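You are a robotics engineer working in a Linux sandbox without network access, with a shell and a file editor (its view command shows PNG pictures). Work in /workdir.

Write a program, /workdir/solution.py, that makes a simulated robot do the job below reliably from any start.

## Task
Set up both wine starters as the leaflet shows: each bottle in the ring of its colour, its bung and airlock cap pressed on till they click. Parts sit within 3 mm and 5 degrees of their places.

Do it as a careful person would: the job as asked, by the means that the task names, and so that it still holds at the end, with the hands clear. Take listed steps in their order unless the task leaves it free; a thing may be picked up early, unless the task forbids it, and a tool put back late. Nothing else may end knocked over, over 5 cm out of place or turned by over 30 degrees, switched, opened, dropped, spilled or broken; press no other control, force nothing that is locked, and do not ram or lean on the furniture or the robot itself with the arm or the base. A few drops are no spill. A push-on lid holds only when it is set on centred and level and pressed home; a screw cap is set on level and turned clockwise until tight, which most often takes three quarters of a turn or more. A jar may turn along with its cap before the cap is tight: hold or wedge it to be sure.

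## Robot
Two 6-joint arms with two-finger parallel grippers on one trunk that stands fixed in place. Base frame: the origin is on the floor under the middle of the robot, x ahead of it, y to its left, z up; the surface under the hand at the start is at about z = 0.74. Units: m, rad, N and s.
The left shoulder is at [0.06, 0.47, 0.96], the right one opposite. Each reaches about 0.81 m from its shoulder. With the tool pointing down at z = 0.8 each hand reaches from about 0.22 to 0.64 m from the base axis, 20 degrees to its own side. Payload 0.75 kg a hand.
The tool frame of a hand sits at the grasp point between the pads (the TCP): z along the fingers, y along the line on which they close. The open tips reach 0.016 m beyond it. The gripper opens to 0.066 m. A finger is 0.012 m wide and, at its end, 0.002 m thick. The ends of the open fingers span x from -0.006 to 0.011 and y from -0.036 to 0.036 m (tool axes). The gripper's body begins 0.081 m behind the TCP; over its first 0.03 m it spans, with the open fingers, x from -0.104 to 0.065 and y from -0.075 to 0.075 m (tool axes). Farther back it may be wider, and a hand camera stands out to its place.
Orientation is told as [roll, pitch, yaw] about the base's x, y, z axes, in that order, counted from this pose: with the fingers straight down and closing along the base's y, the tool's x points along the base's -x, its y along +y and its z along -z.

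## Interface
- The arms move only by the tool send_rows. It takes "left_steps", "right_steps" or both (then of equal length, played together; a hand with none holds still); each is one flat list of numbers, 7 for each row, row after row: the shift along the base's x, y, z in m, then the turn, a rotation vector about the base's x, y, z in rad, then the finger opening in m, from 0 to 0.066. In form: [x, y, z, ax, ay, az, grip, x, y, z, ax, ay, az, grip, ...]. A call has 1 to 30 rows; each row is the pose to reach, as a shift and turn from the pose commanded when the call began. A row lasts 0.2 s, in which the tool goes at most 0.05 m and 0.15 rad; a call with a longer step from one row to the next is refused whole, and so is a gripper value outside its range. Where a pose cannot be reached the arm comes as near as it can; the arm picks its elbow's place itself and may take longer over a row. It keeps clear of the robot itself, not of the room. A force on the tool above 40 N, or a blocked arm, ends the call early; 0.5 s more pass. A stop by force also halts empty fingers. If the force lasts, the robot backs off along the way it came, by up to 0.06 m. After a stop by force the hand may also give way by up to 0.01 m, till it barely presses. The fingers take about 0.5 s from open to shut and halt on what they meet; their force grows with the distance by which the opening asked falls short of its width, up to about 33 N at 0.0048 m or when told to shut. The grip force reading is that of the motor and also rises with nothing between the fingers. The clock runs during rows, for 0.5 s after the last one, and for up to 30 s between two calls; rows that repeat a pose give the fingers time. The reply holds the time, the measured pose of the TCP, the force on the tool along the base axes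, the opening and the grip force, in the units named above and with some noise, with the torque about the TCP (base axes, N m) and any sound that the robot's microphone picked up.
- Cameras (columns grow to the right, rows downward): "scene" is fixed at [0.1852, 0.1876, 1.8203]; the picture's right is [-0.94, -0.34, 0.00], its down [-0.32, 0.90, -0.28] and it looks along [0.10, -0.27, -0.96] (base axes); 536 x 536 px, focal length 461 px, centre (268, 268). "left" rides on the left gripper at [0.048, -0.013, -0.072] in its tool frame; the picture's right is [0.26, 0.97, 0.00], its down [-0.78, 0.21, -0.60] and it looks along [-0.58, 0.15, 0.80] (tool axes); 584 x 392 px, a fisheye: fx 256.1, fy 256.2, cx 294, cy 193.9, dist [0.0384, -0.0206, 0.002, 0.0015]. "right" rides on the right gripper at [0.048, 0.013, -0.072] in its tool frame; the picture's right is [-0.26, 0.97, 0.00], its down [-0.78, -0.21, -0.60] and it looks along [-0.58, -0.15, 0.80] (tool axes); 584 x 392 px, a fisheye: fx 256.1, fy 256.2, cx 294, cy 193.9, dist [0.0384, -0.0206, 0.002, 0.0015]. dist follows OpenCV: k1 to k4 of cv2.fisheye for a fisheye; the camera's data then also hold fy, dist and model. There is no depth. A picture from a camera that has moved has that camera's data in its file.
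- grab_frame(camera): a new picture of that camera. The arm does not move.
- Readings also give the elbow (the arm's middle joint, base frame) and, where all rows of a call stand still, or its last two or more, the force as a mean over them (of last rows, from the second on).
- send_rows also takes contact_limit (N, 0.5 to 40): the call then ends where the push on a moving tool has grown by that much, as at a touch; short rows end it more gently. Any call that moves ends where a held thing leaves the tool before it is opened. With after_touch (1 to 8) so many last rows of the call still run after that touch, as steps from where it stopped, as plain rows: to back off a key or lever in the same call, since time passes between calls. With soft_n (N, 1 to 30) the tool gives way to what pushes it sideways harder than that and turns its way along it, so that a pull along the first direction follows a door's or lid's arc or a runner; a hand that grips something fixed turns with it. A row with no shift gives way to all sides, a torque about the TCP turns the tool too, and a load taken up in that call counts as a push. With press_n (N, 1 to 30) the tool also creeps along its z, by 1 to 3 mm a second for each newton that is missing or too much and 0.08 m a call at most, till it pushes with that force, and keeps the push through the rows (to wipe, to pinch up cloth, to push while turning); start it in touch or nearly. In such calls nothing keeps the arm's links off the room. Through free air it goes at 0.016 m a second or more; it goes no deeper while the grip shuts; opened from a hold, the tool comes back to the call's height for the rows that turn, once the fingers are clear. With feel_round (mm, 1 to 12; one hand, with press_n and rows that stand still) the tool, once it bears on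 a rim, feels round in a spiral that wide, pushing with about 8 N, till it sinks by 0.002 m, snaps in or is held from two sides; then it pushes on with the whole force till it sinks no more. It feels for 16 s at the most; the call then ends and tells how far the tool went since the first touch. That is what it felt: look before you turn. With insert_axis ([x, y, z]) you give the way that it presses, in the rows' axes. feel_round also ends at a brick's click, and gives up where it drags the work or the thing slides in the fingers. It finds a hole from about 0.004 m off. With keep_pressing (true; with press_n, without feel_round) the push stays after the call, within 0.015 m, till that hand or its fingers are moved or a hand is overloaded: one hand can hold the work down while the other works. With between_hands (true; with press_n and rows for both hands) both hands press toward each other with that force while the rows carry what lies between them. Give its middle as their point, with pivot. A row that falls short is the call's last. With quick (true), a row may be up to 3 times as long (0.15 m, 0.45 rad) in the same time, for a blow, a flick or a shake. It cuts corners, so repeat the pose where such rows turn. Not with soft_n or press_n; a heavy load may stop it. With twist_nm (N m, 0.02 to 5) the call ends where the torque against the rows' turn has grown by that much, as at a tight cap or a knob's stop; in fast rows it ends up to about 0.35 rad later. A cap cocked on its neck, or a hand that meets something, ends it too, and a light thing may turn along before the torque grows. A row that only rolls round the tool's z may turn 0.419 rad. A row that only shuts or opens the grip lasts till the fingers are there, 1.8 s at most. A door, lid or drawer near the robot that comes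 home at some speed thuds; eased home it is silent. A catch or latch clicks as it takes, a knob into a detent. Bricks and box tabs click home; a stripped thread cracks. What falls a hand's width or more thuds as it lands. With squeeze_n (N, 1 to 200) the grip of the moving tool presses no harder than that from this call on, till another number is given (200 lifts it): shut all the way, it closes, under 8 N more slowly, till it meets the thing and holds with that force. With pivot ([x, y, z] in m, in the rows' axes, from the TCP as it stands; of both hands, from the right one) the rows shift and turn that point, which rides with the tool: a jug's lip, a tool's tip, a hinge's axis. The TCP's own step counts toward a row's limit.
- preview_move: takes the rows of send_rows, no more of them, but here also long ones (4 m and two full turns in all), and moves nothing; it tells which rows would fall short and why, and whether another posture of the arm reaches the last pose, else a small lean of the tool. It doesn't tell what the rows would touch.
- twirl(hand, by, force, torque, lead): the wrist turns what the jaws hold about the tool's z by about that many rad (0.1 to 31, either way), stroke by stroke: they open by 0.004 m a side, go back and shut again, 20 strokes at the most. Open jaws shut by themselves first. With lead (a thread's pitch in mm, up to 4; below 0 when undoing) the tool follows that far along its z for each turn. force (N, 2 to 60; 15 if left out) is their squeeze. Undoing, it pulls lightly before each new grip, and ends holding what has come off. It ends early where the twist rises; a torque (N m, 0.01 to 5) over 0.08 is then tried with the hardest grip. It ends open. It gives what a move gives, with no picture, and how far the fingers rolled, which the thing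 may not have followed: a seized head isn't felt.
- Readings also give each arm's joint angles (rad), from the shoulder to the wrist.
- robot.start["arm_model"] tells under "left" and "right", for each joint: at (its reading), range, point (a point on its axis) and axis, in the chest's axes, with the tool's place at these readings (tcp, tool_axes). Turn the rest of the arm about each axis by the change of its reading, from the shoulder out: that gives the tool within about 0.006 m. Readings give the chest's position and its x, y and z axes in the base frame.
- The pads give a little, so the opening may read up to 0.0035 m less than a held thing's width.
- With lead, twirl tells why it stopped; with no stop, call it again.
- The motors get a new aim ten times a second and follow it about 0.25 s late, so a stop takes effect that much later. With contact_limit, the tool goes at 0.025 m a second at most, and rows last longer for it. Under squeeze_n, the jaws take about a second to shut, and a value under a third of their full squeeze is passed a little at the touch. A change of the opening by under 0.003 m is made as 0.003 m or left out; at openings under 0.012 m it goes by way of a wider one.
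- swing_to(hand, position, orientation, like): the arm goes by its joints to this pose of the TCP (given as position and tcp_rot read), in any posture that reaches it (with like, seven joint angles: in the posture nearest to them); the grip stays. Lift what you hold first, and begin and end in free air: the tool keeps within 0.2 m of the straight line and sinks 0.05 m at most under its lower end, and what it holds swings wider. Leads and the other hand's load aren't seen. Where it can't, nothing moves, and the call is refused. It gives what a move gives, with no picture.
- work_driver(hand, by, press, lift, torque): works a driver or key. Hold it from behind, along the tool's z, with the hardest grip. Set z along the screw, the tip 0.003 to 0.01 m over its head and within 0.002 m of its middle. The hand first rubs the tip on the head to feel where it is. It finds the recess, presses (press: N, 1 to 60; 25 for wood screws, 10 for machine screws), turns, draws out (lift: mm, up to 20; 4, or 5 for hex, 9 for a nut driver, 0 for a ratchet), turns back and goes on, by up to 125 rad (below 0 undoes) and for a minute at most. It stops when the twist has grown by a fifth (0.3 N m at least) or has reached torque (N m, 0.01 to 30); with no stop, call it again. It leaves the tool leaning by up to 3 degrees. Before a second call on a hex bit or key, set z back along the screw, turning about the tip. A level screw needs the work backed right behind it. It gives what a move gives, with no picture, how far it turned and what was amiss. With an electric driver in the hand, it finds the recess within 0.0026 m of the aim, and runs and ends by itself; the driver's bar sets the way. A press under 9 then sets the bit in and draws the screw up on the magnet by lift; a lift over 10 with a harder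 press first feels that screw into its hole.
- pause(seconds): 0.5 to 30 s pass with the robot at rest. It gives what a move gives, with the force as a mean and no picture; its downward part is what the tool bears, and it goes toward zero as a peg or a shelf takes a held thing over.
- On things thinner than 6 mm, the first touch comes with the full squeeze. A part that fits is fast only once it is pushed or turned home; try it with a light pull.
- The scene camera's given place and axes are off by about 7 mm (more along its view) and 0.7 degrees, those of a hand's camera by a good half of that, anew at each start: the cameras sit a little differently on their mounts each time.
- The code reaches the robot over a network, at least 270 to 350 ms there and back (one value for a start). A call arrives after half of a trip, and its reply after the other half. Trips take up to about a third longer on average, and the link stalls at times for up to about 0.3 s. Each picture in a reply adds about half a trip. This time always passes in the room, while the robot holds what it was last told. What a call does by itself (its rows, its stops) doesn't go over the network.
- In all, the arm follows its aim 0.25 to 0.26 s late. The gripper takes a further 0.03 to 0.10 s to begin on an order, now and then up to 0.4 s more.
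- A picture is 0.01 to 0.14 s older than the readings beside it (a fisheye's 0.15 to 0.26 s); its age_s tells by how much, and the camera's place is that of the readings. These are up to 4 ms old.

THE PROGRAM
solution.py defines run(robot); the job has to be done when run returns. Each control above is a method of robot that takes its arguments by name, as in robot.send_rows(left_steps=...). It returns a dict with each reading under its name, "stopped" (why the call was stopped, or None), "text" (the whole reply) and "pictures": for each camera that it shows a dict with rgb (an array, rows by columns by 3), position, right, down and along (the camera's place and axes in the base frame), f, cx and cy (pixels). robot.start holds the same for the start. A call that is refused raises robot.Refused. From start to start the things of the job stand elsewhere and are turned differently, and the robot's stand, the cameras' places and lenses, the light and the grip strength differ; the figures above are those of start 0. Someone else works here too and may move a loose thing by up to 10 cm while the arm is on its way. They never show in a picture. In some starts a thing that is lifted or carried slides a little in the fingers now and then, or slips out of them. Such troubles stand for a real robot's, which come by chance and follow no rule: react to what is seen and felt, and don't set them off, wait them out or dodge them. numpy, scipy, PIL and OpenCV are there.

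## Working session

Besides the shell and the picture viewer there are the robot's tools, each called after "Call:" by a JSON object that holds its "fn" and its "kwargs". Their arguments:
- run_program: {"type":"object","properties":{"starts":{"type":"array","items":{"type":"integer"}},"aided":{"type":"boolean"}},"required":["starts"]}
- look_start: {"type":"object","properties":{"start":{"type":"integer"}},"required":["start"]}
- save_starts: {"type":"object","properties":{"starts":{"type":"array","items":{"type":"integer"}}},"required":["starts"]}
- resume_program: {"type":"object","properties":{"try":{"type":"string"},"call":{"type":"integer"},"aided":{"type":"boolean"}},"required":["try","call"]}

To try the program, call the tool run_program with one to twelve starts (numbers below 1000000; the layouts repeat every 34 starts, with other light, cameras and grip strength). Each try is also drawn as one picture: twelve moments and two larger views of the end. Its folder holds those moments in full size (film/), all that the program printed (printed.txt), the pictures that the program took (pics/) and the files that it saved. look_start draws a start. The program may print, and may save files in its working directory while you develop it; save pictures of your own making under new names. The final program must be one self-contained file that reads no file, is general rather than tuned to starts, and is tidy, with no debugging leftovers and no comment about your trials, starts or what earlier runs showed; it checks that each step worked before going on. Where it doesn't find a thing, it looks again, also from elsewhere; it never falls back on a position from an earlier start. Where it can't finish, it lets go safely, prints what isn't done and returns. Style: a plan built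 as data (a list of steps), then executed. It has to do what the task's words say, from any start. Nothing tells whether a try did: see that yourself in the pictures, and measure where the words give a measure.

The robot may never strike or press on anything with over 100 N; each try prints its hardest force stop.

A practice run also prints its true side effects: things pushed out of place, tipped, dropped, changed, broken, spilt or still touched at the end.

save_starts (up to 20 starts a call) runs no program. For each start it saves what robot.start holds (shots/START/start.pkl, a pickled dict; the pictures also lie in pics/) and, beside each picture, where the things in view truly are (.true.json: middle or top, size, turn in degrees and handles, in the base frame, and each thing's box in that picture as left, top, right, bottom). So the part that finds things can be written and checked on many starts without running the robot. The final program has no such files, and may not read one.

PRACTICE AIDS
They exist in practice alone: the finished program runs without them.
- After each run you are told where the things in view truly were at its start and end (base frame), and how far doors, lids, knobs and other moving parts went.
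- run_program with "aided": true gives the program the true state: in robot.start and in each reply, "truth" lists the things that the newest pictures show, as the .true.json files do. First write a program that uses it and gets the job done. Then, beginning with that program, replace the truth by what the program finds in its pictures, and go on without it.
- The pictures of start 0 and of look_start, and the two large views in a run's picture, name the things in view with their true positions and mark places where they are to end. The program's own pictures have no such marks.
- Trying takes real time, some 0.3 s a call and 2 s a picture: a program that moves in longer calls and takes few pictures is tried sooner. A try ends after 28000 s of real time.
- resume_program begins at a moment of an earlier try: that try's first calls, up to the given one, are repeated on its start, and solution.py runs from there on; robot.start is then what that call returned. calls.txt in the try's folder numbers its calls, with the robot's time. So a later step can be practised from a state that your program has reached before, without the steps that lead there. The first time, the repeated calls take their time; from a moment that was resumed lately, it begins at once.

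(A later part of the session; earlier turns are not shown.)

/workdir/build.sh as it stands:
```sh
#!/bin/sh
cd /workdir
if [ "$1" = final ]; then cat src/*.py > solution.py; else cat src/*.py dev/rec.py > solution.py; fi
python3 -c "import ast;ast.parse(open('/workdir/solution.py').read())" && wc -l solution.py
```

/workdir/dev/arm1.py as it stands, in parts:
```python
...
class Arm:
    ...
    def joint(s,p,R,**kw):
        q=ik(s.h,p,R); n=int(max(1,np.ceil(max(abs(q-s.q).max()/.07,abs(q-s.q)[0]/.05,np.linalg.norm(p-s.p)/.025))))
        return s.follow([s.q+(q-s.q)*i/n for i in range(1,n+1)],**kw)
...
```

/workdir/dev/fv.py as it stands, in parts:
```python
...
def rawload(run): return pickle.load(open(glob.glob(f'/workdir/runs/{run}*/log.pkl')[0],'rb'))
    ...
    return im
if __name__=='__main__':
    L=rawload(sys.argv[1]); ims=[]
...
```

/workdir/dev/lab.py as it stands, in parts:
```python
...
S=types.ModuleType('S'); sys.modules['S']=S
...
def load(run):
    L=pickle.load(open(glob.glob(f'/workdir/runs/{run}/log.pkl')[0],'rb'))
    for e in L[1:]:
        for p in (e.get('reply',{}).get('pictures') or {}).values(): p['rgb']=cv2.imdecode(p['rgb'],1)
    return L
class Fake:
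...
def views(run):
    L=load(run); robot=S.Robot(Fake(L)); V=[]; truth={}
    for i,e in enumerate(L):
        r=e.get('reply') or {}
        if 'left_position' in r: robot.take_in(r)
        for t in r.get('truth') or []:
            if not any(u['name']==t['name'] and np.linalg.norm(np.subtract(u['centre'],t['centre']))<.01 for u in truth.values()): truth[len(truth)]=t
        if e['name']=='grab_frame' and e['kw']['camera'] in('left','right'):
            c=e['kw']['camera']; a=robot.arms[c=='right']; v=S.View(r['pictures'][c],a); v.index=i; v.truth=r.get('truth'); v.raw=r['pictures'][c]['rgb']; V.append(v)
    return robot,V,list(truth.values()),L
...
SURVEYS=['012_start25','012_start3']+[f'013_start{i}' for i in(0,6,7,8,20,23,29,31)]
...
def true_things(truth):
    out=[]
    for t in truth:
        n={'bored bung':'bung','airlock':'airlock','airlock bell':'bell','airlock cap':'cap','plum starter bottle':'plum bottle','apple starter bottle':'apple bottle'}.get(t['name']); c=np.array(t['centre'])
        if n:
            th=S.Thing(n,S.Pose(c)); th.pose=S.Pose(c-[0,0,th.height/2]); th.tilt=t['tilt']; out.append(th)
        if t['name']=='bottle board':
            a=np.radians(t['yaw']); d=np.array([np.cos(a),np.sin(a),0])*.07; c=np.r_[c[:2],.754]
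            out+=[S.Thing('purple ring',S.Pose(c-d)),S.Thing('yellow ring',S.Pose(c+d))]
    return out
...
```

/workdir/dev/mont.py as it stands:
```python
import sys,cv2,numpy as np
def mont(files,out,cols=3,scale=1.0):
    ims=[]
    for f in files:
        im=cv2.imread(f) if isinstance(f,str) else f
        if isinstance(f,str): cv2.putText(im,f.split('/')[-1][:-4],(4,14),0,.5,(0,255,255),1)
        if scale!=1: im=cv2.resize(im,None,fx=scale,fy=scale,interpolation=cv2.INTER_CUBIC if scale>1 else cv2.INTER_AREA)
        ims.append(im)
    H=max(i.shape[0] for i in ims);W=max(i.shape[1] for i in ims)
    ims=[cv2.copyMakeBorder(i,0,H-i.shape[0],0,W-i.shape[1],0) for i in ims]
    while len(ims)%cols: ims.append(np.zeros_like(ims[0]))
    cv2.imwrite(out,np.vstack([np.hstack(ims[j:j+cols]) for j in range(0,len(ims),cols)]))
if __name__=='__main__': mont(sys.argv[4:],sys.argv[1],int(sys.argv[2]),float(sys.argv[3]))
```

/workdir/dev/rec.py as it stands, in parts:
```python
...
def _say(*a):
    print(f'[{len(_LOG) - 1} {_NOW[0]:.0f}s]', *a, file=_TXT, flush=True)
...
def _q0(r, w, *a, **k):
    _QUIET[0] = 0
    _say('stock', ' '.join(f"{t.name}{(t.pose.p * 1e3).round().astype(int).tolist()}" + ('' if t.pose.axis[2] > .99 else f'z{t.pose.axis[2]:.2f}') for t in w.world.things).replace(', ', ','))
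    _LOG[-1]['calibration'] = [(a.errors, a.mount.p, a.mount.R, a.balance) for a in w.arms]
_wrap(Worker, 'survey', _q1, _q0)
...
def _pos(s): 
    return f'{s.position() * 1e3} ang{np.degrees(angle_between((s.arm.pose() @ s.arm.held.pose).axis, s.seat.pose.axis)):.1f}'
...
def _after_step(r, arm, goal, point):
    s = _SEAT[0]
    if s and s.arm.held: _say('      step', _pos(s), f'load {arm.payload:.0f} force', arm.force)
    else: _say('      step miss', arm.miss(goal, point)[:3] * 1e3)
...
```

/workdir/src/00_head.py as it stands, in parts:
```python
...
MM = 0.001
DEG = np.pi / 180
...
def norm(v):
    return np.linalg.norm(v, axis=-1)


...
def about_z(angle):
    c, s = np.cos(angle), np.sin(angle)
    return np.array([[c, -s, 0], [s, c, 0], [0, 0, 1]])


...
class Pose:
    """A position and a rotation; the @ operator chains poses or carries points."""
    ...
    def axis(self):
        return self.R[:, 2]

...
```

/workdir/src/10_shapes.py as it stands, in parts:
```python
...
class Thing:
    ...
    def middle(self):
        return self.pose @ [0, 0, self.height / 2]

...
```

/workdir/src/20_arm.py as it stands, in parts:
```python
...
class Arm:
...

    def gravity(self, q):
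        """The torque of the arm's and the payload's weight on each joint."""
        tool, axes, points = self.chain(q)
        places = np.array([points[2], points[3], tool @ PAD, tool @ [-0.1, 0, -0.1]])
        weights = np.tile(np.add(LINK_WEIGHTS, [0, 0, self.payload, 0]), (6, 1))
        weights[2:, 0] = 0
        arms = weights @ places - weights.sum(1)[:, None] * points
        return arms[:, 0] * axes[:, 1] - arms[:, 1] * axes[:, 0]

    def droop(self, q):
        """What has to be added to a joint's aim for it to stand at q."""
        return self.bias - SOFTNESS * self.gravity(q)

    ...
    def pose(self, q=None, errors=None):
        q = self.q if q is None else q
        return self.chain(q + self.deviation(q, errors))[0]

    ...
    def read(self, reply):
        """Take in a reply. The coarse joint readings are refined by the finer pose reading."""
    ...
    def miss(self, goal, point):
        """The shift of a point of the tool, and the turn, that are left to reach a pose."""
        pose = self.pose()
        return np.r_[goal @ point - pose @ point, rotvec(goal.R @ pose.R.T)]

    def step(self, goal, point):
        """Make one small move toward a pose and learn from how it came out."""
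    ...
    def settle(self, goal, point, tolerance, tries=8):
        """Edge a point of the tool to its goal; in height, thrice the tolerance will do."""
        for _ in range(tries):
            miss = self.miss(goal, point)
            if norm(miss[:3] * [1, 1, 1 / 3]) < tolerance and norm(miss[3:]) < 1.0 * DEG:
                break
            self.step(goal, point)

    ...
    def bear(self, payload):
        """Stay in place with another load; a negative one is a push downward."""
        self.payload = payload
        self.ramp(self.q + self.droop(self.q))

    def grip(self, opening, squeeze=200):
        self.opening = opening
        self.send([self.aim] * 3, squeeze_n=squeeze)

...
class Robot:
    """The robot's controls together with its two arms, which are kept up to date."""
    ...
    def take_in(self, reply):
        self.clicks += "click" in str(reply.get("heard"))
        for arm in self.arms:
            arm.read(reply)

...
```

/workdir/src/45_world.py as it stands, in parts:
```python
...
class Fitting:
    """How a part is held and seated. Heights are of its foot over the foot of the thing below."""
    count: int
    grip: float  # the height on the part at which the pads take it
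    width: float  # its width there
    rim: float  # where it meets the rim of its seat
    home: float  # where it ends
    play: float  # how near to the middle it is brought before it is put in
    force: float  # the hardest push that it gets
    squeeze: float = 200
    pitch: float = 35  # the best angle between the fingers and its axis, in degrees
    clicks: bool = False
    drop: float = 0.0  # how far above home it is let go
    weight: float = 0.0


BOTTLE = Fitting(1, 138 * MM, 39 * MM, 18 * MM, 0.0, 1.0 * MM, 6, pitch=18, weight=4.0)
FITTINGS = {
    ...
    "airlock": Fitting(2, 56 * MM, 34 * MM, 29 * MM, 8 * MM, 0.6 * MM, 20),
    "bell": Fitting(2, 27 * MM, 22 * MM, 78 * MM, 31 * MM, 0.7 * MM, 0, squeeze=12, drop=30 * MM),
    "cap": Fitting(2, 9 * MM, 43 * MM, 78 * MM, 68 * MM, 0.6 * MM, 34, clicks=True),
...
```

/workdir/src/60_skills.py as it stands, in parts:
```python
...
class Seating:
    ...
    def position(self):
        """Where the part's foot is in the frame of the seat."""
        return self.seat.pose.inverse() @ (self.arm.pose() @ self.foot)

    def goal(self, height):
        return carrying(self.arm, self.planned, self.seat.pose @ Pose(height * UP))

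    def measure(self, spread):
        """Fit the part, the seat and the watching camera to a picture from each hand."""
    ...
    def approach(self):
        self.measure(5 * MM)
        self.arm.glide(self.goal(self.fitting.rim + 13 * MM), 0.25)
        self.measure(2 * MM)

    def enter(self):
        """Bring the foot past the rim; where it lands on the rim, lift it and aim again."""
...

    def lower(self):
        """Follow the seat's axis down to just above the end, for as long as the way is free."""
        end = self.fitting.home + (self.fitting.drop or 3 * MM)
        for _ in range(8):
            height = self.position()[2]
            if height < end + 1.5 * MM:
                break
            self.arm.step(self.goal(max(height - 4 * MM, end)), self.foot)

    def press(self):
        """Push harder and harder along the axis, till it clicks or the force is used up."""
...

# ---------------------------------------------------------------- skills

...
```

View /workdir/v/m.png

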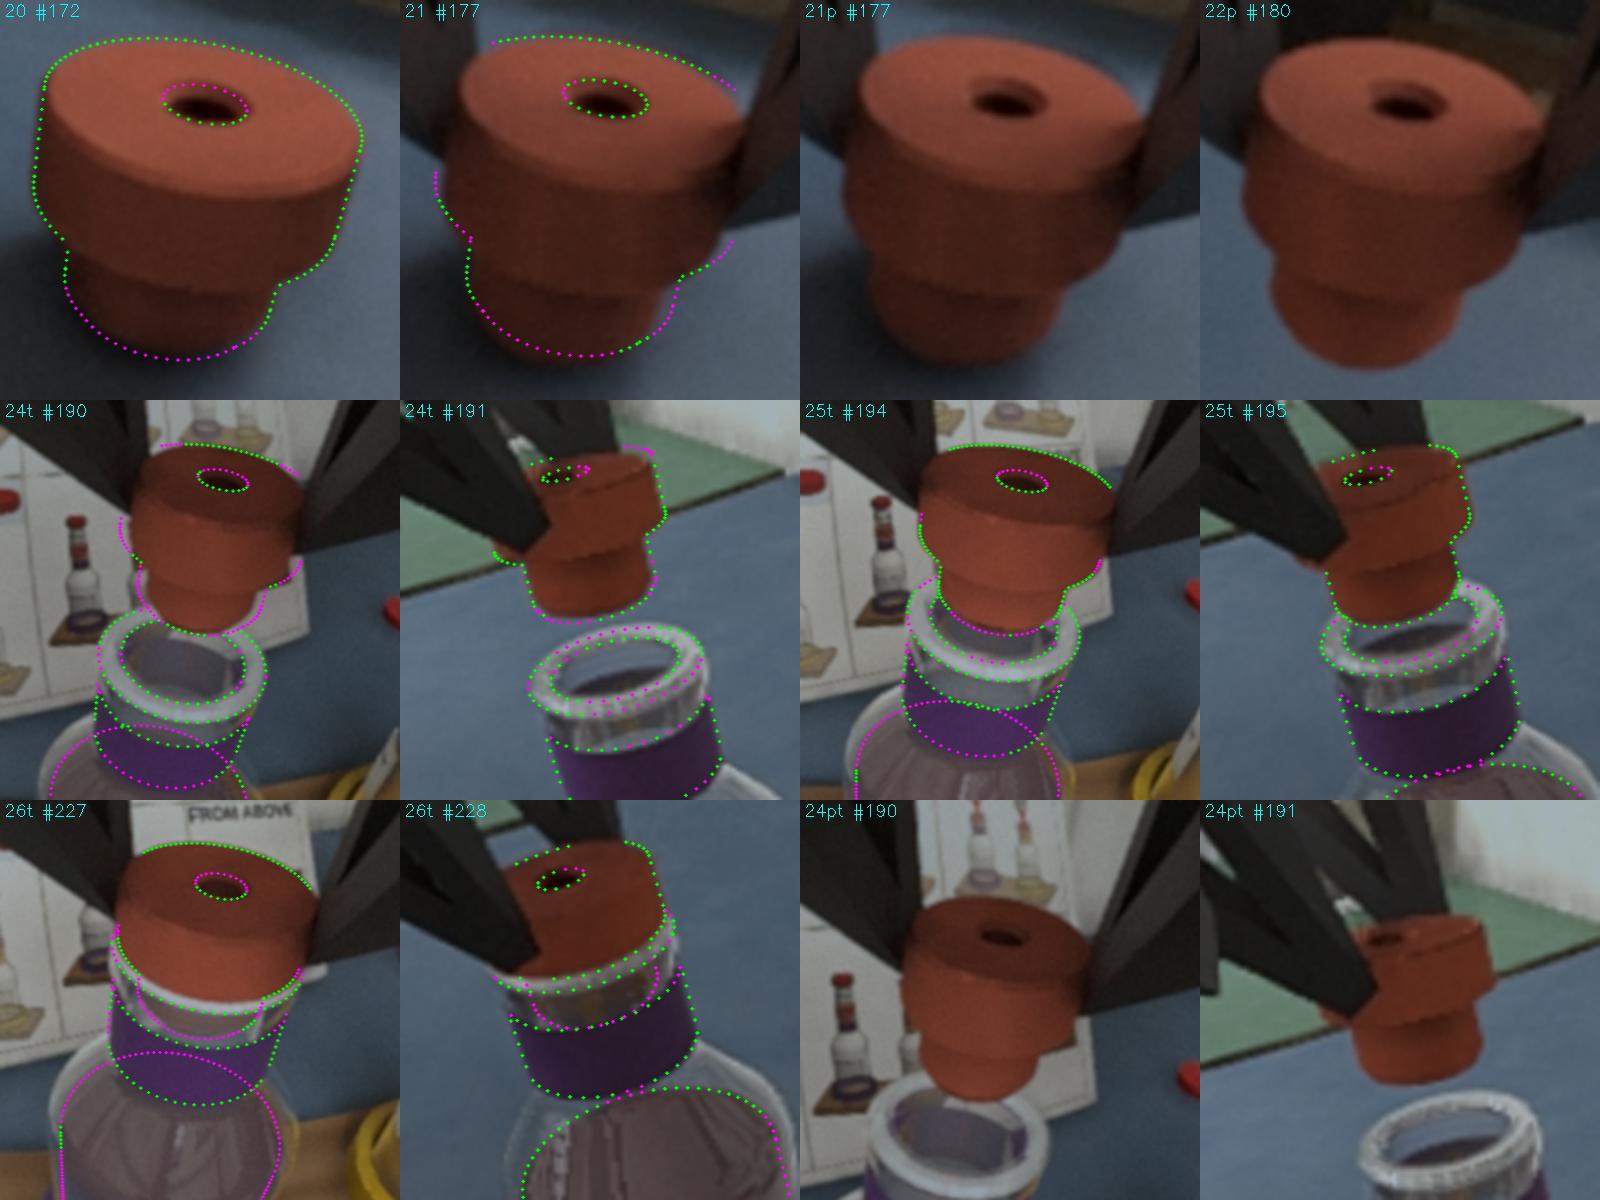

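```bash
cd /workdir/dev; cat > an2.py <<'EOF'
from fv import *
def replay(run):
    L=rawload(run); robot=S.Robot(Fake(L)); cal=[e['calibration'] for e in L if 'calibration' in e][0]
    for a,(e,p,R,b) in zip(robot.arms,cal): a.errors=e; a.mount=S.Pose(p,R); a.balance=b
    return L,robot
if __name__=='__main__':
    L,robot=replay('014'); print([a.errors[6:]*1e3 for a in robot.arms],[np.degrees(a.errors[:6]) for a in robot.arms])
    last={}
    for i,e in enumerate(L):
        r=e.get('reply') or {}
        if 'left_position' in r: robot.take_in(r)
        a=robot.arms[0]; T={}
        for t in r.get('truth') or []:
            if ('starter bottle' in t['name'] or 'bung' in t['name']) and t['centre'][2]>.82: T[t['name'][:5]+str(round(t['centre'][1],1))]=(np.array(t['centre'])*1e3).round().astype(int).tolist()+[t['tilt']]
        if 84<i<104 or 140<i<161 or 203<i<235 or i>268: print(i,e['name'][:5],(a.pose()@S.PAD)*1e3,a.force,round(a.gap*1e3,1),T)
EOF
python3 an2.py | cut -c1-200
```

```text
[array([1.05, 1.99, 3.04]), array([0.93, 1.95, 2.76])] [array([-0.19, -0.69,  0.27,  0.03, -2.2 ,  3.15]), array([-0.66, -0.54, -0.  ,  1.27, -0.37, -0.94])]
85 grab_ [546.24  32.83 918.27] [ 1.1 -0.1 -0.1] 38.0 {'plum 0.0': [544, 32, 859, 1]}
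86 grab_ [546.24  32.83 918.27] [ 1.1 -0.1 -0.1] 38.0 {'plum 0.0': [543, 32, 859, 1]}
87 send_ [546.2   33.54 916.38] [ 3.7 -1.4 -0.7] 38.0 {'plum 0.0': [543, 33, 857, 0]}
88 send_ [544.4   31.44 909.63] [-9.6  9.2 -3.2] 38.0 {'plum 0.0': [541, 32, 850, 0]}
89 send_ [546.28  33.29 903.51] [-15.4  11.8  -5.4] 38.0 {'plum 0.0': [543, 34, 845, 1]}
90 send_ [548.17  31.68 901.95] [-7.7  7.2 -2.4] 38.0 {'plum 0.0': [545, 32, 843, 1]}
91 send_ [548.09  31.71 898.42] [-3.8  3.2 -1.7] 38.0 {'plum 0.0': [544, 32, 839, 1]}
92 send_ [545.67  34.09 895.58] [ 4.2 -2.8 -3.3] 38.0 {'plum 0.0': [542, 34, 836, 0]}
93 send_ [545.61  34.04 892.15] [-3.   2.9  2.3] 38.0 {'plum 0.0': [542, 34, 833, 0]}
94 send_ [545.13  34.31 892.26] [-16.2  15.   -3.2] 38.0 {'plum 0.0': [542, 34, 833, 0]}
95 pause [545.15  34.29 892.12] [-16.5  13.8  -4.3] 38.0 {'plum 0.0': [542, 34, 833, 0]}
96 grab_ [545.15  34.29 892.12] [-16.5  13.8  -4.3] 38.0 {'plum 0.0': [542, 34, 833, 0]}
97 grab_ [545.15  34.29 892.12] [-16.5  13.8  -4.3] 38.0 {'plum 0.0': [542, 34, 833, 0]}
98 send_ [545.14  34.29 892.12] [-2.1  1.4  0.9] 38.0 {'plum 0.0': [542, 34, 833, 0]}
99 send_ [545.17  34.09 894.7 ] [-14.3  12.2  -1.9] 60.9 {'plum 0.0': [542, 34, 833, 0]}
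100 send_ [526.3   56.5  957.69] [ 17.4 -14.3   1.6] 60.9 {'plum 0.0': [542, 34, 833, 0]}
101 pause [526.26  56.64 957.78] [ 15.5 -14.7   1. ] 60.9 {'plum 0.0': [542, 34, 833, 0]}
102 grab_ [526.26  56.64 957.78] [ 15.5 -14.7   1. ] 60.9 {'plum 0.0': [542, 34, 833, 0]}
103 grab_ [526.26  56.64 957.78] [ 15.5 -14.7   1. ] 60.9 {'plum 0.0': [542, 34, 833, 0]}
141 send_ [ 497.46 -102.24  911.6 ] [ 4.4 -4.9 -2. ] 38.0 {'plum 0.0': [542, 34, 833, 0], 'apple-0.1': [495, -103, 854, 1]}
142 send_ [ 496.86 -101.62  909.27] [ 0.5 -1.2 -2.2] 38.0 {'plum 0.0': [542, 34, 833, 0], 'apple-0.1': [494, -102, 851, 1]}
143 send_ [ 496.82 -101.85  908.06] [-0.4  0.6 -0.2] 38.0 {'plum 0.0': [542, 34, 833, 0], 'apple-0.1': [494, -103, 850, 1]}
144 send_ [ 497.19 -101.2   904.91] [-10.4  14.8  -2.7] 38.0 {'plum 0.0': [542, 34, 833, 0], 'apple-0.1': [495, -101, 847, 1]}
145 send_ [ 498.31 -100.52  904.2 ] [-7.  11.9 -1.6] 38.0 {'plum 0.0': [542, 34, 833, 0], 'apple-0.1': [495, -101, 846, 1]}
146 send_ [ 499.52 -101.5   904.22] [ 1.9 -0.9  2.3] 38.0 {'plum 0.0': [542, 34, 833, 0], 'apple-0.1': [496, -101, 846, 2]}
147 send_ [ 499.48 -101.26  902.49] [ 6.9 -7.3  2.3] 38.0 {'plum 0.0': [542, 34, 833, 0], 'apple-0.1': [496, -101, 844, 2]}
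148 send_ [498.39 -99.88 893.4 ] [-0.8  4.6 -2. ] 37.8 {'plum 0.0': [542, 34, 833, 0], 'apple-0.1': [495, -99, 835, 2]}
149 send_ [498.26 -99.92 891.93] [ 3.6 -2.   3.2] 37.8 {'plum 0.0': [542, 34, 833, 0], 'apple-0.1': [495, -100, 834, 2]}
150 send_ [497.63 -99.59 891.74] [ 5.6 -5.3  3.4] 37.8 {'plum 0.0': [542, 34, 833, 0], 'apple-0.1': [495, -100, 834, 1]}
151 send_ [497.35 -99.77 891.64] [ 7.1 -9.4  1.3] 37.8 {'plum 0.0': [542, 34, 833, 0], 'apple-0.1': [495, -100, 834, 1]}
152 pause [497.36 -99.78 891.74] [ 6.8 -9.2  1.5] 37.8 {'plum 0.0': [542, 34, 833, 0], 'apple-0.1': [495, -100, 834, 1]}
153 grab_ [497.36 -99.78 891.74] [ 6.8 -9.2  1.5] 37.8 {'plum 0.0': [542, 34, 833, 0], 'apple-0.1': [495, -100, 834, 1]}
154 grab_ [497.36 -99.78 891.74] [ 6.8 -9.2  1.5] 37.8 {'plum 0.0': [542, 34, 833, 0], 'apple-0.1': [495, -100, 834, 1]}
155 send_ [497.36 -99.78 891.74] [ 7.1 -8.5  0.3] 37.8 {'plum 0.0': [542, 34, 833, 0], 'apple-0.1': [495, -100, 834, 1]}
156 send_ [ 497.48 -100.02  891.84] [  8.3 -11.2   0.5] 60.9 {'plum 0.0': [542, 34, 833, 0], 'apple-0.1': [494, -98, 833, 0]}
157 send_ [463.2  -62.4  939.96] [ 11.8 -15.5   0.3] 60.9 {'plum 0.0': [542, 34, 833, 0], 'apple-0.1': [494, -98, 833, 0]}
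158 pause [462.99 -62.28 940.01] [ 12.5 -14.2  -0.6] 60.9 {'plum 0.0': [542, 34, 833, 0], 'apple-0.1': [494, -98, 833, 0]}
159 grab_ [462.99 -62.28 940.01] [ 12.5 -14.2  -0.6] 60.9 {'plum 0.0': [542, 34, 833, 0], 'apple-0.1': [494, -98, 833, 0]}
160 grab_ [462.99 -62.28 940.01] [ 12.5 -14.2  -0.6] 60.9 {'plum 0.0': [542, 34, 833, 0], 'apple-0.1': [494, -98, 833, 0]}
204 send_ [545.73  34.51 935.  ] [0.4 0.  2.2] 36.3 {'plum 0.0': [542, 34, 833, 0], 'apple-0.1': [494, -98, 833, 0], 'bored0.0': [543, 34, 924, 1]}
205 send_ [545.46  34.33 933.95] [-6.8  7.2  0.8] 36.3 {'plum 0.0': [542, 34, 833, 0], 'apple-0.1': [494, -98, 833, 0], 'bored0.0': [542, 34, 922, 1]}
206 send_ [545.65  34.13 932.76] [-7.   5.4  3.8] 36.3 {'plum 0.0': [542, 34, 833, 0], 'apple-0.1': [494, -98, 833, 0], 'bored0.0': [543, 34, 921, 1]}
207 send_ [546.11  33.65 932.6 ] [-0.7  0.3  7. ] 36.3 {'plum 0.0': [543, 34, 833, 0], 'apple-0.1': [494, -98, 833, 0], 'bored0.0': [543, 34, 921, 1]}
208 send_ [545.9   34.18 931.97] [-4.6  4.5  6. ] 36.3 {'plum 0.0': [543, 34, 833, 0], 'apple-0.1': [494, -98, 833, 0], 'bored0.0': [543, 34, 920, 1]}
209 send_ [545.79  34.28 930.36] [-3.2  3.7  6.1] 36.3 {'plum 0.0': [543, 34, 833, 0], 'apple-0.1': [494, -98, 833, 0], 'bored0.0': [543, 34, 919, 1]}
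210 send_ [546.21  33.89 929.34] [ 1.5 -1.1  7.8] 36.3 {'plum 0.0': [543, 34, 833, 0], 'apple-0.1': [494, -98, 833, 0], 'bored0.0': [543, 34, 918, 1]}
211 send_ [545.69  34.11 926.96] [-8.   6.9  4.9] 36.3 {'plum 0.0': [543, 34, 833, 0], 'apple-0.1': [494, -98, 833, 0], 'bored0.0': [543, 34, 916, 1]}
212 send_ [545.71  33.99 926.9 ] [-5.8  6.2  9.3] 36.3 {'plum 0.0': [543, 34, 833, 0], 'apple-0.1': [494, -98, 833, 0], 'bored0.0': [543, 34, 916, 1]}
213 send_ [545.94  33.87 926.92] [-0.2  0.2  9.6] 36.3 {'plum 0.0': [543, 34, 833, 0], 'apple-0.1': [494, -98, 833, 0], 'bored0.0': [543, 34, 916, 1]}
214 send_ [545.66  34.04 926.87] [ 9.1 -7.7  9.4] 36.3 {'plum 0.0': [543, 34, 833, 0], 'apple-0.1': [494, -98, 833, 0], 'bored0.0': [543, 34, 915, 1]}
215 send_ [545.13  34.57 927.  ] [10.3 -8.3 10.7] 36.3 {'plum 0.0': [542, 34, 833, 0], 'apple-0.1': [494, -98, 833, 0], 'bored0.0': [542, 34, 915, 1]}
216 send_ [544.11  35.3  926.9 ] [ 12.4 -10.2  13.7] 36.3 {'plum 0.0': [542, 35, 833, 1], 'apple-0.1': [494, -98, 833, 0], 'bored0.0': [541, 35, 916, 1]}
217 send_ [543.54  35.85 926.72] [ 5.  -3.4 14.8] 36.3 {'plum 0.0': [541, 35, 834, 1], 'apple-0.1': [494, -98, 833, 0], 'bored0.0': [540, 36, 915, 1]}
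218 send_ [542.48  37.21 925.5 ] [11.1 -8.6 17.1] 36.3 {'plum 0.0': [541, 36, 834, 2], 'apple-0.1': [494, -98, 833, 0], 'bored0.0': [539, 37, 914, 2]}
219 send_ [541.29  38.06 924.07] [ 4.5 -2.  20.8] 36.3 {'plum 0.0': [540, 36, 834, 2], 'apple-0.1': [494, -98, 833, 0], 'bored0.0': [538, 38, 913, 1]}
220 send_ [541.88  37.76 922.54] [-6.6  6.2 22.2] 36.3 {'plum 0.0': [541, 36, 834, 2], 'apple-0.1': [494, -98, 833, 0], 'bored0.0': [539, 37, 911, 1]}
221 send_ [540.92  39.1  922.27] [ 1.1  0.2 22.6] 36.3 {'plum 0.0': [540, 36, 834, 2], 'apple-0.1': [494, -98, 833, 0], 'bored0.0': [538, 38, 911, 2]}
222 send_ [540.88  39.36 922.22] [-10.9  10.7  24.2] 36.3 {'plum 0.0': [540, 36, 834, 2], 'apple-0.1': [493, -98, 833, 0], 'bored0.0': [538, 39, 911, 2]}
223 send_ [540.42  39.78 922.36] [-7.2  7.  26.5] 36.3 {'plum 0.0': [540, 37, 834, 2], 'apple-0.1': [493, -98, 833, 0], 'bored0.0': [538, 39, 911, 2]}
224 send_ [540.29  39.99 922.35] [ 0.9  0.8 30.7] 36.3 {'plum 0.0': [540, 37, 834, 2], 'apple-0.1': [493, -98, 833, 0], 'bored0.0': [538, 39, 911, 2]}
225 send_ [540.56  39.26 922.21] [ 12.5 -10.1   2.7] 36.3 {'plum 0.0': [540, 36, 834, 2], 'apple-0.1': [493, -98, 833, 0], 'bored0.0': [538, 39, 912, 2]}
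226 pause [540.44  39.28 922.2 ] [10.6 -8.8  3. ] 36.3 {'plum 0.0': [540, 36, 834, 2], 'apple-0.1': [493, -98, 833, 0], 'bored0.0': [538, 39, 912, 2]}
227 grab_ [540.44  39.28 922.2 ] [10.6 -8.8  3. ] 36.3 {'plum 0.0': [540, 36, 834, 2], 'apple-0.1': [493, -98, 833, 0], 'bored0.0': [538, 39, 912, 2]}
228 grab_ [540.44  39.28 922.2 ] [10.6 -8.8  3. ] 36.3 {'plum 0.0': [540, 36, 834, 2], 'apple-0.1': [493, -98, 833, 0], 'bored0.0': [538, 39, 912, 2]}
229 send_ [540.46  39.3  922.29] [-2.1  0.8 -2.1] 36.3 {'plum 0.0': [540, 36, 834, 2], 'apple-0.1': [493, -98, 833, 0], 'bored0.0': [538, 39, 912, 2]}
230 send_ [540.6   39.05 922.4 ] [ 5.5 -5.8  1.9] 58.4 {'plum 0.0': [543, 34, 833, 1], 'apple-0.1': [493, -98, 833, 0], 'bored0.0': [544, 34, 911, 1]}
231 send_ [514.24  68.68 979.6 ] [ 13.  -11.6   1.1] 58.4 {'plum 0.0': [542, 34, 833, 0], 'apple-0.1': [493, -98, 833, 0], 'bored0.0': [542, 34, 911, 0]}
232 pause [514.18  68.9  979.65] [ 13.  -11.5   1.4] 58.4 {'plum 0.0': [542, 34, 833, 0], 'apple-0.1': [493, -98, 833, 0], 'bored0.0': [542, 34, 911, 0]}
233 grab_ [514.18  68.9  979.65] [ 13.  -11.5   1.4] 58.4 {'plum 0.0': [542, 34, 833, 0], 'apple-0.1': [493, -98, 833, 0], 'bored0.0': [542, 34, 911, 0]}
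234 grab_ [514.18  68.9  979.65] [ 13.  -11.5   1.4] 58.4 {'plum 0.0': [542, 34, 833, 0], 'apple-0.1': [493, -98, 833, 0], 'bored0.0': [542, 34, 911, 0]}
269 send_ [496.87 -98.21 935.05] [-9.4 11.9  0.4] 37.2 {'plum 0.0': [542, 34, 833, 0], 'apple-0.1': [493, -98, 833, 0], 'bored-0.1': [493, -97, 922, 1], 'bored0.0': [542, 34, 911, 0]}
270 send_ [ 497.57 -100.11  934.99] [-2.1  3.7  2.9] 37.2 {'plum 0.0': [542, 34, 833, 0], 'apple-0.1': [494, -99, 833, 1], 'bored-0.1': [494, -99, 922, 1], 'bored0.0': [542, 34, 911, 0]}
271 send_ [498.08 -99.96 933.39] [  7.9 -10.    6.5] 37.2 {'plum 0.0': [542, 34, 833, 0], 'apple-0.1': [494, -99, 833, 1], 'bored-0.1': [494, -99, 921, 1], 'bored0.0': [542, 34, 911, 0]}
272 send_ [497.16 -98.71 930.5 ] [-4.   5.1  4.4] 37.2 {'plum 0.0': [542, 34, 833, 0], 'apple-0.1': [493, -98, 833, 0], 'bored-0.1': [493, -98, 918, 1], 'bored0.0': [542, 34, 911, 0]}
273 send_ [497.98 -99.46 930.36] [ 2.8 -2.9  6.4] 37.2 {'plum 0.0': [542, 34, 833, 0], 'apple-0.1': [494, -98, 833, 0], 'bored-0.1': [494, -99, 918, 1], 'bored0.0': [542, 34, 911, 0]}
274 send_ [497.08 -99.03 929.51] [-1.3  0.9  6.9] 37.2 {'plum 0.0': [542, 34, 833, 0], 'apple-0.1': [493, -98, 833, 0], 'bored-0.1': [493, -98, 917, 1], 'bored0.0': [542, 34, 911, 0]}
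275 send_ [497.1  -98.96 929.5 ] [-10.3  12.6   5.4] 37.2 {'plum 0.0': [542, 34, 833, 0], 'apple-0.1': [493, -98, 833, 0], 'bored-0.1': [493, -98, 917, 1], 'bored0.0': [542, 34, 911, 0]}
276 send_ [497.34 -99.3  929.51] [-10.9  15.4   5.1] 37.2 {'plum 0.0': [542, 34, 833, 0], 'apple-0.1': [494, -98, 833, 0], 'bored-0.1': [494, -98, 917, 1], 'bored0.0': [542, 34, 911, 0]}
277 send_ [497.59 -99.38 929.59] [-1.   0.   8.3] 37.0 {'plum 0.0': [542, 34, 833, 0], 'apple-0.1': [494, -98, 833, 0], 'bored-0.1': [494, -98, 917, 1], 'bored0.0': [542, 34, 911, 0]}
278 send_ [497.39 -98.86 929.2 ] [  8.1 -11.3   7. ] 37.0 {'plum 0.0': [542, 34, 833, 0], 'apple-0.1': [494, -98, 833, 0], 'bored-0.1': [493, -98, 916, 1], 'bored0.0': [542, 34, 911, 0]}
279 send_ [496.46 -97.83 929.29] [ 5.1 -6.6  7.7] 37.0 {'plum 0.0': [542, 34, 833, 0], 'apple-0.1': [493, -97, 833, 1], 'bored-0.1': [493, -97, 917, 0], 'bored0.0': [542, 34, 911, 0]}
280 send_ [495.98 -97.15 928.94] [ 10.2 -15.1  12.4] 37.0 {'plum 0.0': [542, 34, 833, 0], 'apple-0.1': [493, -97, 833, 1], 'bored-0.1': [492, -96, 916, 0], 'bored0.0': [542, 34, 911, 0]}
281 send_ [495.2  -96.51 928.37] [ 6.4 -8.4 14. ] 37.0 {'plum 0.0': [542, 34, 833, 0], 'apple-0.1': [492, -97, 834, 1], 'bored-0.1': [491, -96, 916, 1], 'bored0.0': [542, 34, 910, 0]}
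282 send_ [494.88 -95.69 927.73] [-4.2  4.6 14.4] 37.0 {'plum 0.0': [542, 34, 833, 0], 'apple-0.1': [492, -97, 834, 1], 'bored-0.1': [491, -95, 915, 2], 'bored0.0': [542, 34, 910, 0]}
283 send_ [494.24 -94.56 927.27] [ 0.7 -0.3 17.7] 37.0 {'plum 0.0': [542, 34, 833, 0], 'apple-0.1': [492, -96, 834, 1], 'bored-0.1': [491, -94, 915, 3], 'bored0.0': [542, 34, 910, 0]}
284 send_ [493.37 -94.53 923.25] [-11.2  13.7  19.7] 36.5 {'plum 0.0': [542, 34, 833, 0], 'apple-0.1': [492, -96, 834, 1], 'bored-0.1': [490, -95, 912, 4], 'bored0.0': [542, 34, 910, 0]}
285 send_ [493.6  -94.74 923.27] [-1.3  2.6 27.3] 36.5 {'plum 0.0': [542, 34, 833, 0], 'apple-0.1': [492, -96, 834, 1], 'bored-0.1': [490, -95, 912, 4], 'bored0.0': [542, 34, 910, 0]}
286 send_ [493.34 -94.04 922.95] [-1.8  4.7 25.6] 36.5 {'plum 0.0': [542, 34, 833, 0], 'apple-0.1': [492, -96, 834, 2], 'bored-0.1': [490, -94, 912, 3], 'bored0.0': [542, 34, 910, 0]}
287 send_ [493.04 -94.23 922.76] [  9.3 -12.3   3. ] 36.5 {'plum 0.0': [542, 34, 833, 0], 'apple-0.1': [492, -96, 834, 2], 'bored-0.1': [490, -94, 912, 3], 'bored0.0': [542, 34, 911, 0]}
```

```bash
cd /workdir/dev; cat > an3.py <<'EOF'
from lab import *
for run in SURVEYS:
    L=load(run); truth={}
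    for e in L:
        for t in (e.get('reply') or {}).get('truth') or []:
            truth.setdefault((t['name'],tuple(np.round(t['centre'],2))),t)
    truth=list(truth.values()); T=true_things(truth); W=pickle.load(open(f'w_{run}.pkl','rb'))
    A=[];B=[]
    for w in W.loose:
        if w.name in('bung','cap','bell','airlock') and w.pose.axis[2]>.99:
            u=min((u for u in T if u.name==w.name),key=lambda u:S.norm(u.middle-w.middle)); A.append(np.r_[w.middle[:2],1]); B.append(u.middle[:2])
    A=np.array(A);B=np.array(B); M=np.linalg.lstsq(A,B,rcond=None)[0]; res=np.std(A@M-B)*1e3
    b=[t for t in truth if 'board' in t['name']][0]; R=S.about_z(np.radians(b['yaw']))[:2,:2]; out=[]
    for c in('purple','yellow'):
        p=np.r_[W.stacks[c][0].pose.p[:2],1]@M; out.append((R.T@(p-b['centre'][:2]))*1e3)
    print(run,b['yaw'],round(res,1),*out,[round(W.stacks[c][0].pose.p[2]*1e3,1) for c in W.stacks])
EOF
python3 an3.py; python3 fv.py 014 5 7 8 15 17 7p
```

```text
012_start25 -168.0 0.3 [-70.32   3.89] [70.5  3.6] [np.float64(753.1), np.float64(755.4)]
012_start3 88.0 0.4 [-70.39   4.27] [69.78  4.3 ] [np.float64(754.0), np.float64(754.6)]
013_start0 28.0 0.3 [-69.5    3.42] [70.14  4.84] [np.float64(753.9), np.float64(754.2)]
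013_start6 156.0 0.4 [-67.85   4.77] [71.28  4.16] [np.float64(753.9), np.float64(754.9)]
013_start7 -112.0 0.2 [-69.68   3.02] [70.12  4.1 ] [np.float64(753.9), np.float64(754.4)]
013_start8 -94.0 0.4 [-69.74   3.66] [69.54  3.7 ] [np.float64(754.2), np.float64(754.4)]
013_start20 -78.0 0.3 [-68.59   3.32] [70.75  3.03] [np.float64(754.1), np.float64(755.0)]
013_start23 5.0 0.3 [-70.39   3.68] [69.51  3.81] [np.float64(754.2), np.float64(753.7)]
013_start29 -91.0 0.4 [-69.82   5.14] [69.56  3.42] [np.float64(753.5), np.float64(754.4)]
013_start31 -88.0 0.2 [-69.9    4.03] [69.23  4.5 ] [np.float64(754.1), np.float64(753.6)]
```

View /workdir/v/m.png

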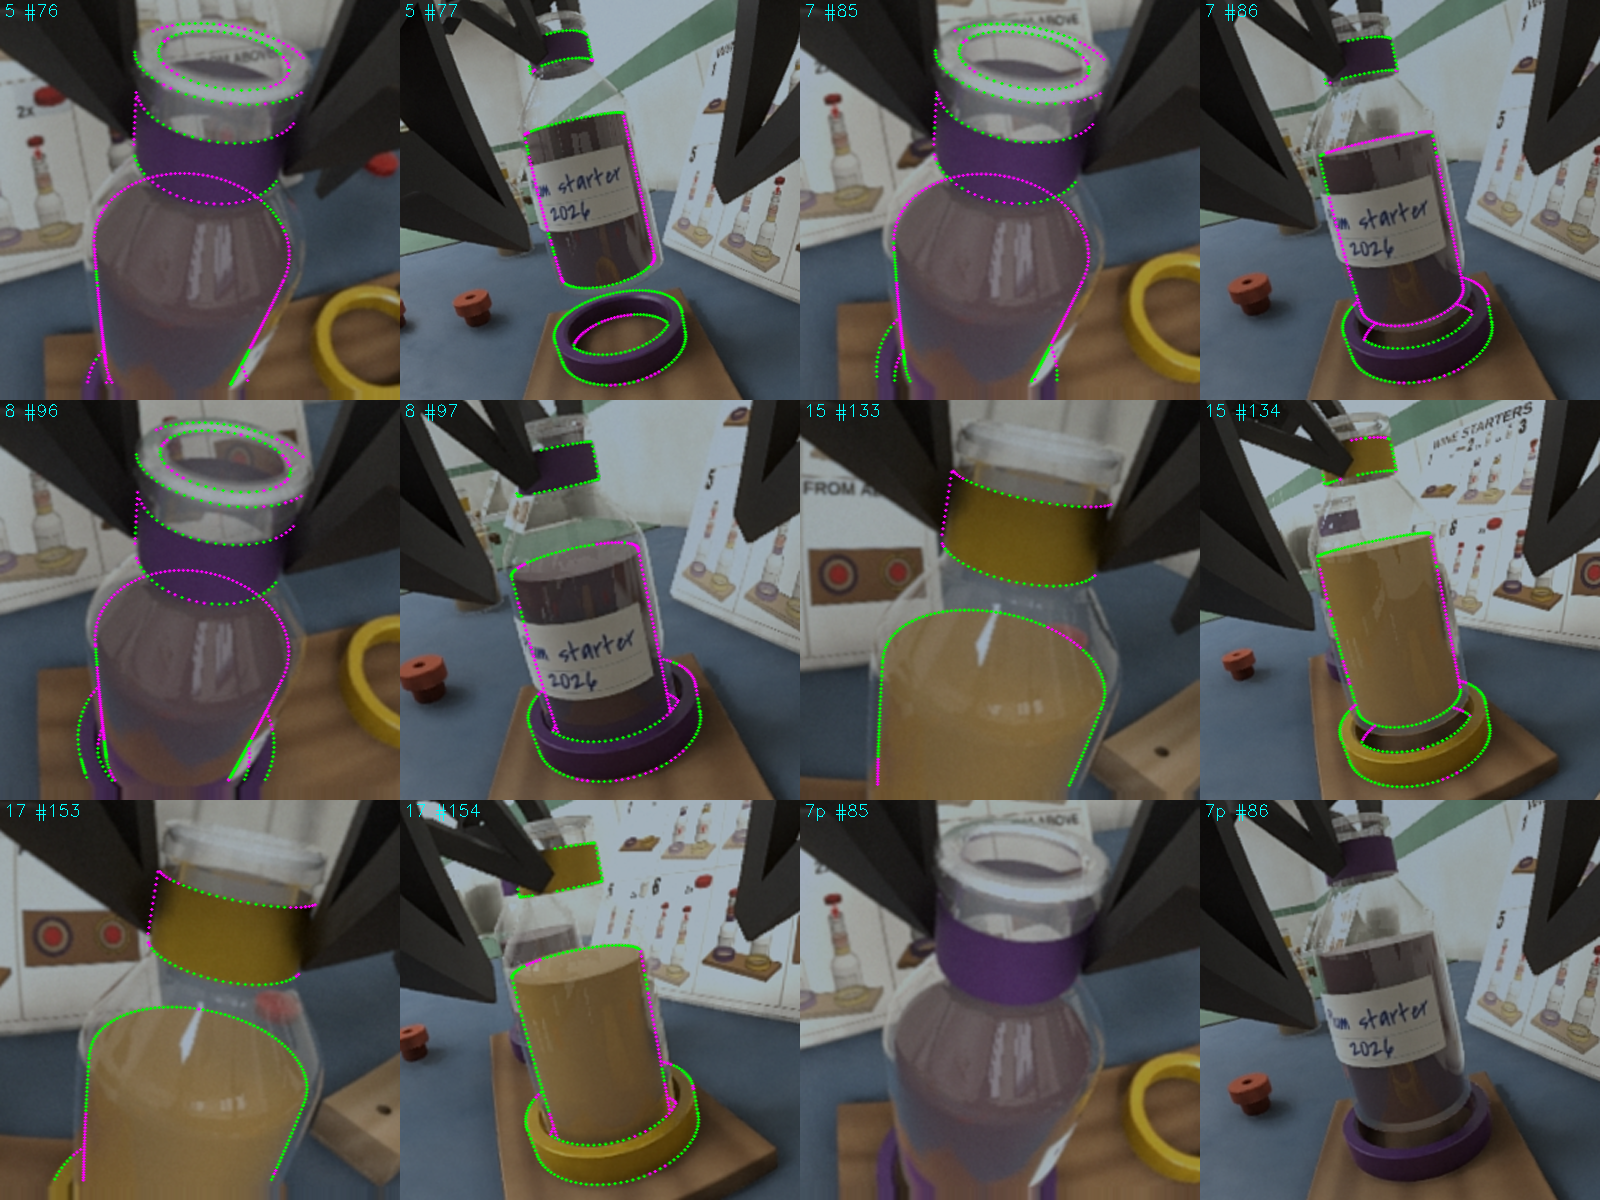

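```bash
cd /workdir; cat > dev/ed.py <<'EOF'
import glob
def P(n): return glob.glob(f'/workdir/src/{n}*.py')[0] if not n.startswith('/') else n
def sub(n, old, new):
    s=open(P(n)).read(); assert s.count(old)==1,(n,s.count(old),old); open(P(n),'w').write(s.replace(old,new))
def between(n, a, b, new):
    s=open(P(n)).read(); i=s.index(a); j=s.index(b,i) if b else len(s); open(P(n),'w').write(s[:i]+new+s[j:])
EOF
cd dev; python3 - <<'EOF'
from ed import *
sub('20','''    def gravity(self, q):
        """The torque of the arm's and the payload's weight on each joint."""''','''    def gravity(self, q, payload=0.0):
        """The torque of the arm's and a payload's weight on each joint."""''')
sub('20','[0, 0, self.payload, 0]','[0, 0, payload, 0]')
sub('20','SOFTNESS * self.gravity(q)','SOFTNESS * self.gravity(q, self.payload)')
sub('20','''self.clicks += "click" in str(reply.get("heard"))''','''self.clicks += any(sound in str(reply.get("heard")) for sound in ("click", "snap"))''')
sub('20','norm(miss[3:]) < 1.0 * DEG','norm(miss[3:]) < 1.6 * DEG')
sub('45','    squeeze: float = 200\n','    squeeze: float = 8  # the grip in which it is carried\n')
sub('45','6, pitch=18','6, squeeze=200, pitch=18')
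sub('45','0, squeeze=12, drop','3, drop')
between('60','    def lower(self):','# ---------------------------------------------------------------- skills','''    def press(self, clicks):
        """Follow the seat's axis down, pushing harder each time the part stalls."""
        arm, fitting = self.arm, self.fitting
        end, force, height = fitting.home + fitting.drop, 0, self.position()[2]
        if fitting.force > fitting.squeeze:
            arm.grip(0)
        while force <= fitting.force and self.robot.clicks == clicks:
            arm.payload = fitting.weight - force
            arm.step(self.goal(max(height - 4 * MM, end)), self.foot)
            force += 3 * (self.position()[2] > height - 1 * MM)
            height = min(height, self.position()[2])
            if fitting.drop and height < end + 1.5 * MM:
                break

    def run(self):
        self.approach()
        clicks = self.robot.clicks
        self.enter()
        bias = self.arm.bias
        self.press(clicks)
        self.arm.bias = bias
        self.arm.bear(0)
        self.measure(1.5 * MM)


''')
sub('/workdir/dev/lab.py',"c=np.r_[c[:2],.754]","c=np.r_[c[:2],.754]+np.array([-np.sin(a),np.cos(a),0])*.004")
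sub('/workdir/dev/rec.py',"""    if s and s.arm.held: _say('      step', _pos(s), f'load {arm.payload:.0f} force', arm.force)""","""    if s and s.arm.held: _say('      step', _pos(s), f'load {arm.payload:.0f} fz {arm.force[2]:.0f} gap {arm.gap * 1e3:.1f}')""")
EOF
../build.sh
```

```text
1590 solution.py
```

Call:
{"fn": "run_program", "kwargs": {"starts": [1,2], "aided": true}}

```text
start 1: the program crashed; ended at 564 s after 330 calls; force stops 0; side effects: starter lock0 is still touched; picture: runs/015_start1/film.png
truly, at the start (base frame, m): bottle board middle [0.515, -0.031, 0.756], turned -110.0 degrees; plum starter bottle middle [0.42, 0.267, 0.819], turned -11.0 degrees; airlock middle [0.402, -0.28, 0.779], turned 32.0 degrees; airlock bell middle [0.286, -0.017, 0.755], turned 49.0 degrees; apple starter bottle middle [0.498, 0.403, 0.819], turned 25.0 degrees; airlock middle [0.238, -0.406, 0.779], turned 42.0 degrees; airlock bell middle [0.267, -0.077, 0.755], turned 79.0 degrees; bored bung middle [0.435, 0.169, 0.754], turned -88.0 degrees; airlock cap middle [0.253, -0.144, 0.746], turned 91.0 degrees; bored bung middle [0.328, 0.206, 0.754], turned 88.0 degrees; airlock cap middle [0.633, -0.305, 0.746], turned 149.0 degrees; drilled block middle [0.485, -0.275, 0.754], turned -90.0 degrees
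truly, at the end (base frame, m): bottle board middle [0.515, -0.031, 0.756], turned -110.0 degrees; plum starter bottle middle [0.543, 0.034, 0.833], turned -23.0 degrees; airlock middle [0.543, 0.034, 0.94], turned -77.0 degrees; airlock bell middle [0.286, -0.017, 0.755], turned 49.0 degrees; apple starter bottle middle [0.494, -0.099, 0.833], turned 86.0 degrees; airlock middle [0.238, -0.406, 0.779], turned 42.0 degrees; airlock bell middle [0.267, -0.077, 0.755], turned 79.0 degrees; bored bung middle [0.494, -0.099, 0.911], turned -4.0 degrees; airlock cap middle [0.253, -0.144, 0.746], turned 91.0 degrees; bored bung middle [0.543, 0.034, 0.911], turned -153.0 degrees; airlock cap middle [0.633, -0.305, 0.746], turned 149.0 degrees; starters leaflet middle [0.768, 0.003, 0.873], turned -93.0 degrees; drilled block middle [0.485, -0.275, 0.754], turned -90.0 degrees
Traceback (most recent call last):
  File "solution.py", line 1588, in run
    try: _run(_Recorder(robot))
         ~~~~^^^^^^^^^^^^^^^^^^
  File "solution.py", line 1508, in run
    worker.seat(move.place, worker.world.stacks[step.ring])
    ~~~~~~~~~~~^^^^^^^^^^^^^^^^^^^^^^^^^^^^^^^^^^^^^^^^^^^^
  File "solution.py", line 1542, in g
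    try: r = f(*a, **k)
             ~^^^^^^^^^
  File "solution.py", line 1471, in seat
    Seating(hold, seat, self.world.things).run()
    ~~~~~~~~~~~~~~~~~~~~~~~~~~~~~~~~~~~~~~~~~~^^
  File "solution.py", line 1347, in run
    self.measure(1.5 * MM)
    ~~~~~~~~~~~~^^^^^^^^^^
  File "solution.py", line 1542, in g
    try: r = f(*a, **k)
             ~^^^^^^^^^
  File "solution.py", line 1301, in measure
    raise Trouble(f"the {self.name} and the {seat.name} do not show as they should")
<run_path>.Trouble: the airlock and the bung do not show as they should

start 2: the program crashed; ended at 136 s after 72 calls; force stops 0; side effects: starter apple is still touched; picture: runs/015_start2/film.png
truly, at the start (base frame, m): bottle board middle [0.45, -0.039, 0.756], turned -90.0 degrees; plum starter bottle middle [0.576, -0.048, 0.819], turned -46.0 degrees; airlock middle [0.384, -0.244, 0.779], turned -25.0 degrees; airlock bell middle [0.295, -0.277, 0.755], turned -5.0 degrees; apple starter bottle middle [0.414, 0.367, 0.819], turned -13.0 degrees; airlock middle [0.236, -0.252, 0.779], turned 113.0 degrees; airlock bell middle [0.277, -0.144, 0.755], turned 39.0 degrees; bored bung middle [0.603, 0.137, 0.754], turned -8.0 degrees; airlock cap middle [0.396, -0.359, 0.746], turned 20.0 degrees; bored bung middle [0.29, 0.129, 0.754], turned 67.0 degrees; airlock cap middle [0.41, -0.446, 0.746], turned 136.0 degrees; drilled block middle [0.485, -0.325, 0.754], turned -90.0 degrees
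truly, at the end (base frame, m): bottle board middle [0.45, -0.039, 0.756], turned -90.0 degrees; plum starter bottle middle [0.576, -0.048, 0.819], turned -46.0 degrees; airlock middle [0.384, -0.244, 0.779], turned -25.0 degrees; airlock bell middle [0.295, -0.277, 0.755], turned -5.0 degrees; apple starter bottle middle [0.412, 0.368, 0.851], turned -13.0 degrees; airlock middle [0.236, -0.252, 0.779], turned 113.0 degrees; airlock bell middle [0.277, -0.144, 0.755], turned 39.0 degrees; bored bung middle [0.603, 0.137, 0.754], turned -8.0 degrees; airlock cap middle [0.396, -0.359, 0.746], turned 20.0 degrees; bored bung middle [0.29, 0.129, 0.754], turned 67.0 degrees; airlock cap middle [0.41, -0.446, 0.746], turned 136.0 degrees; drilled block middle [0.485, -0.325, 0.754], turned -90.0 degrees
Traceback (most recent call last):
  File "solution.py", line 1588, in run
    try: _run(_Recorder(robot))
         ~~~~^^^^^^^^^^^^^^^^^^
  File "solution.py", line 1508, in run
    worker.seat(move.place, worker.world.stacks[step.ring])
    ~~~~~~~~~~~^^^^^^^^^^^^^^^^^^^^^^^^^^^^^^^^^^^^^^^^^^^^
  File "solution.py", line 1542, in g
    try: r = f(*a, **k)
             ~^^^^^^^^^
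  File "solution.py", line 1469, in seat
    self.travel(arm, arm.solve(carrying(arm, hold.tool, above)))
    ~~~~~~~~~~~^^^^^^^^^^^^^^^^^^^^^^^^^^^^^^^^^^^^^^^^^^^^^^^^^
  File "solution.py", line 1378, in travel
    raise Trouble(f"the {arm.side} arm does not reach")
<run_path>.Trouble: the left arm does not reach
```

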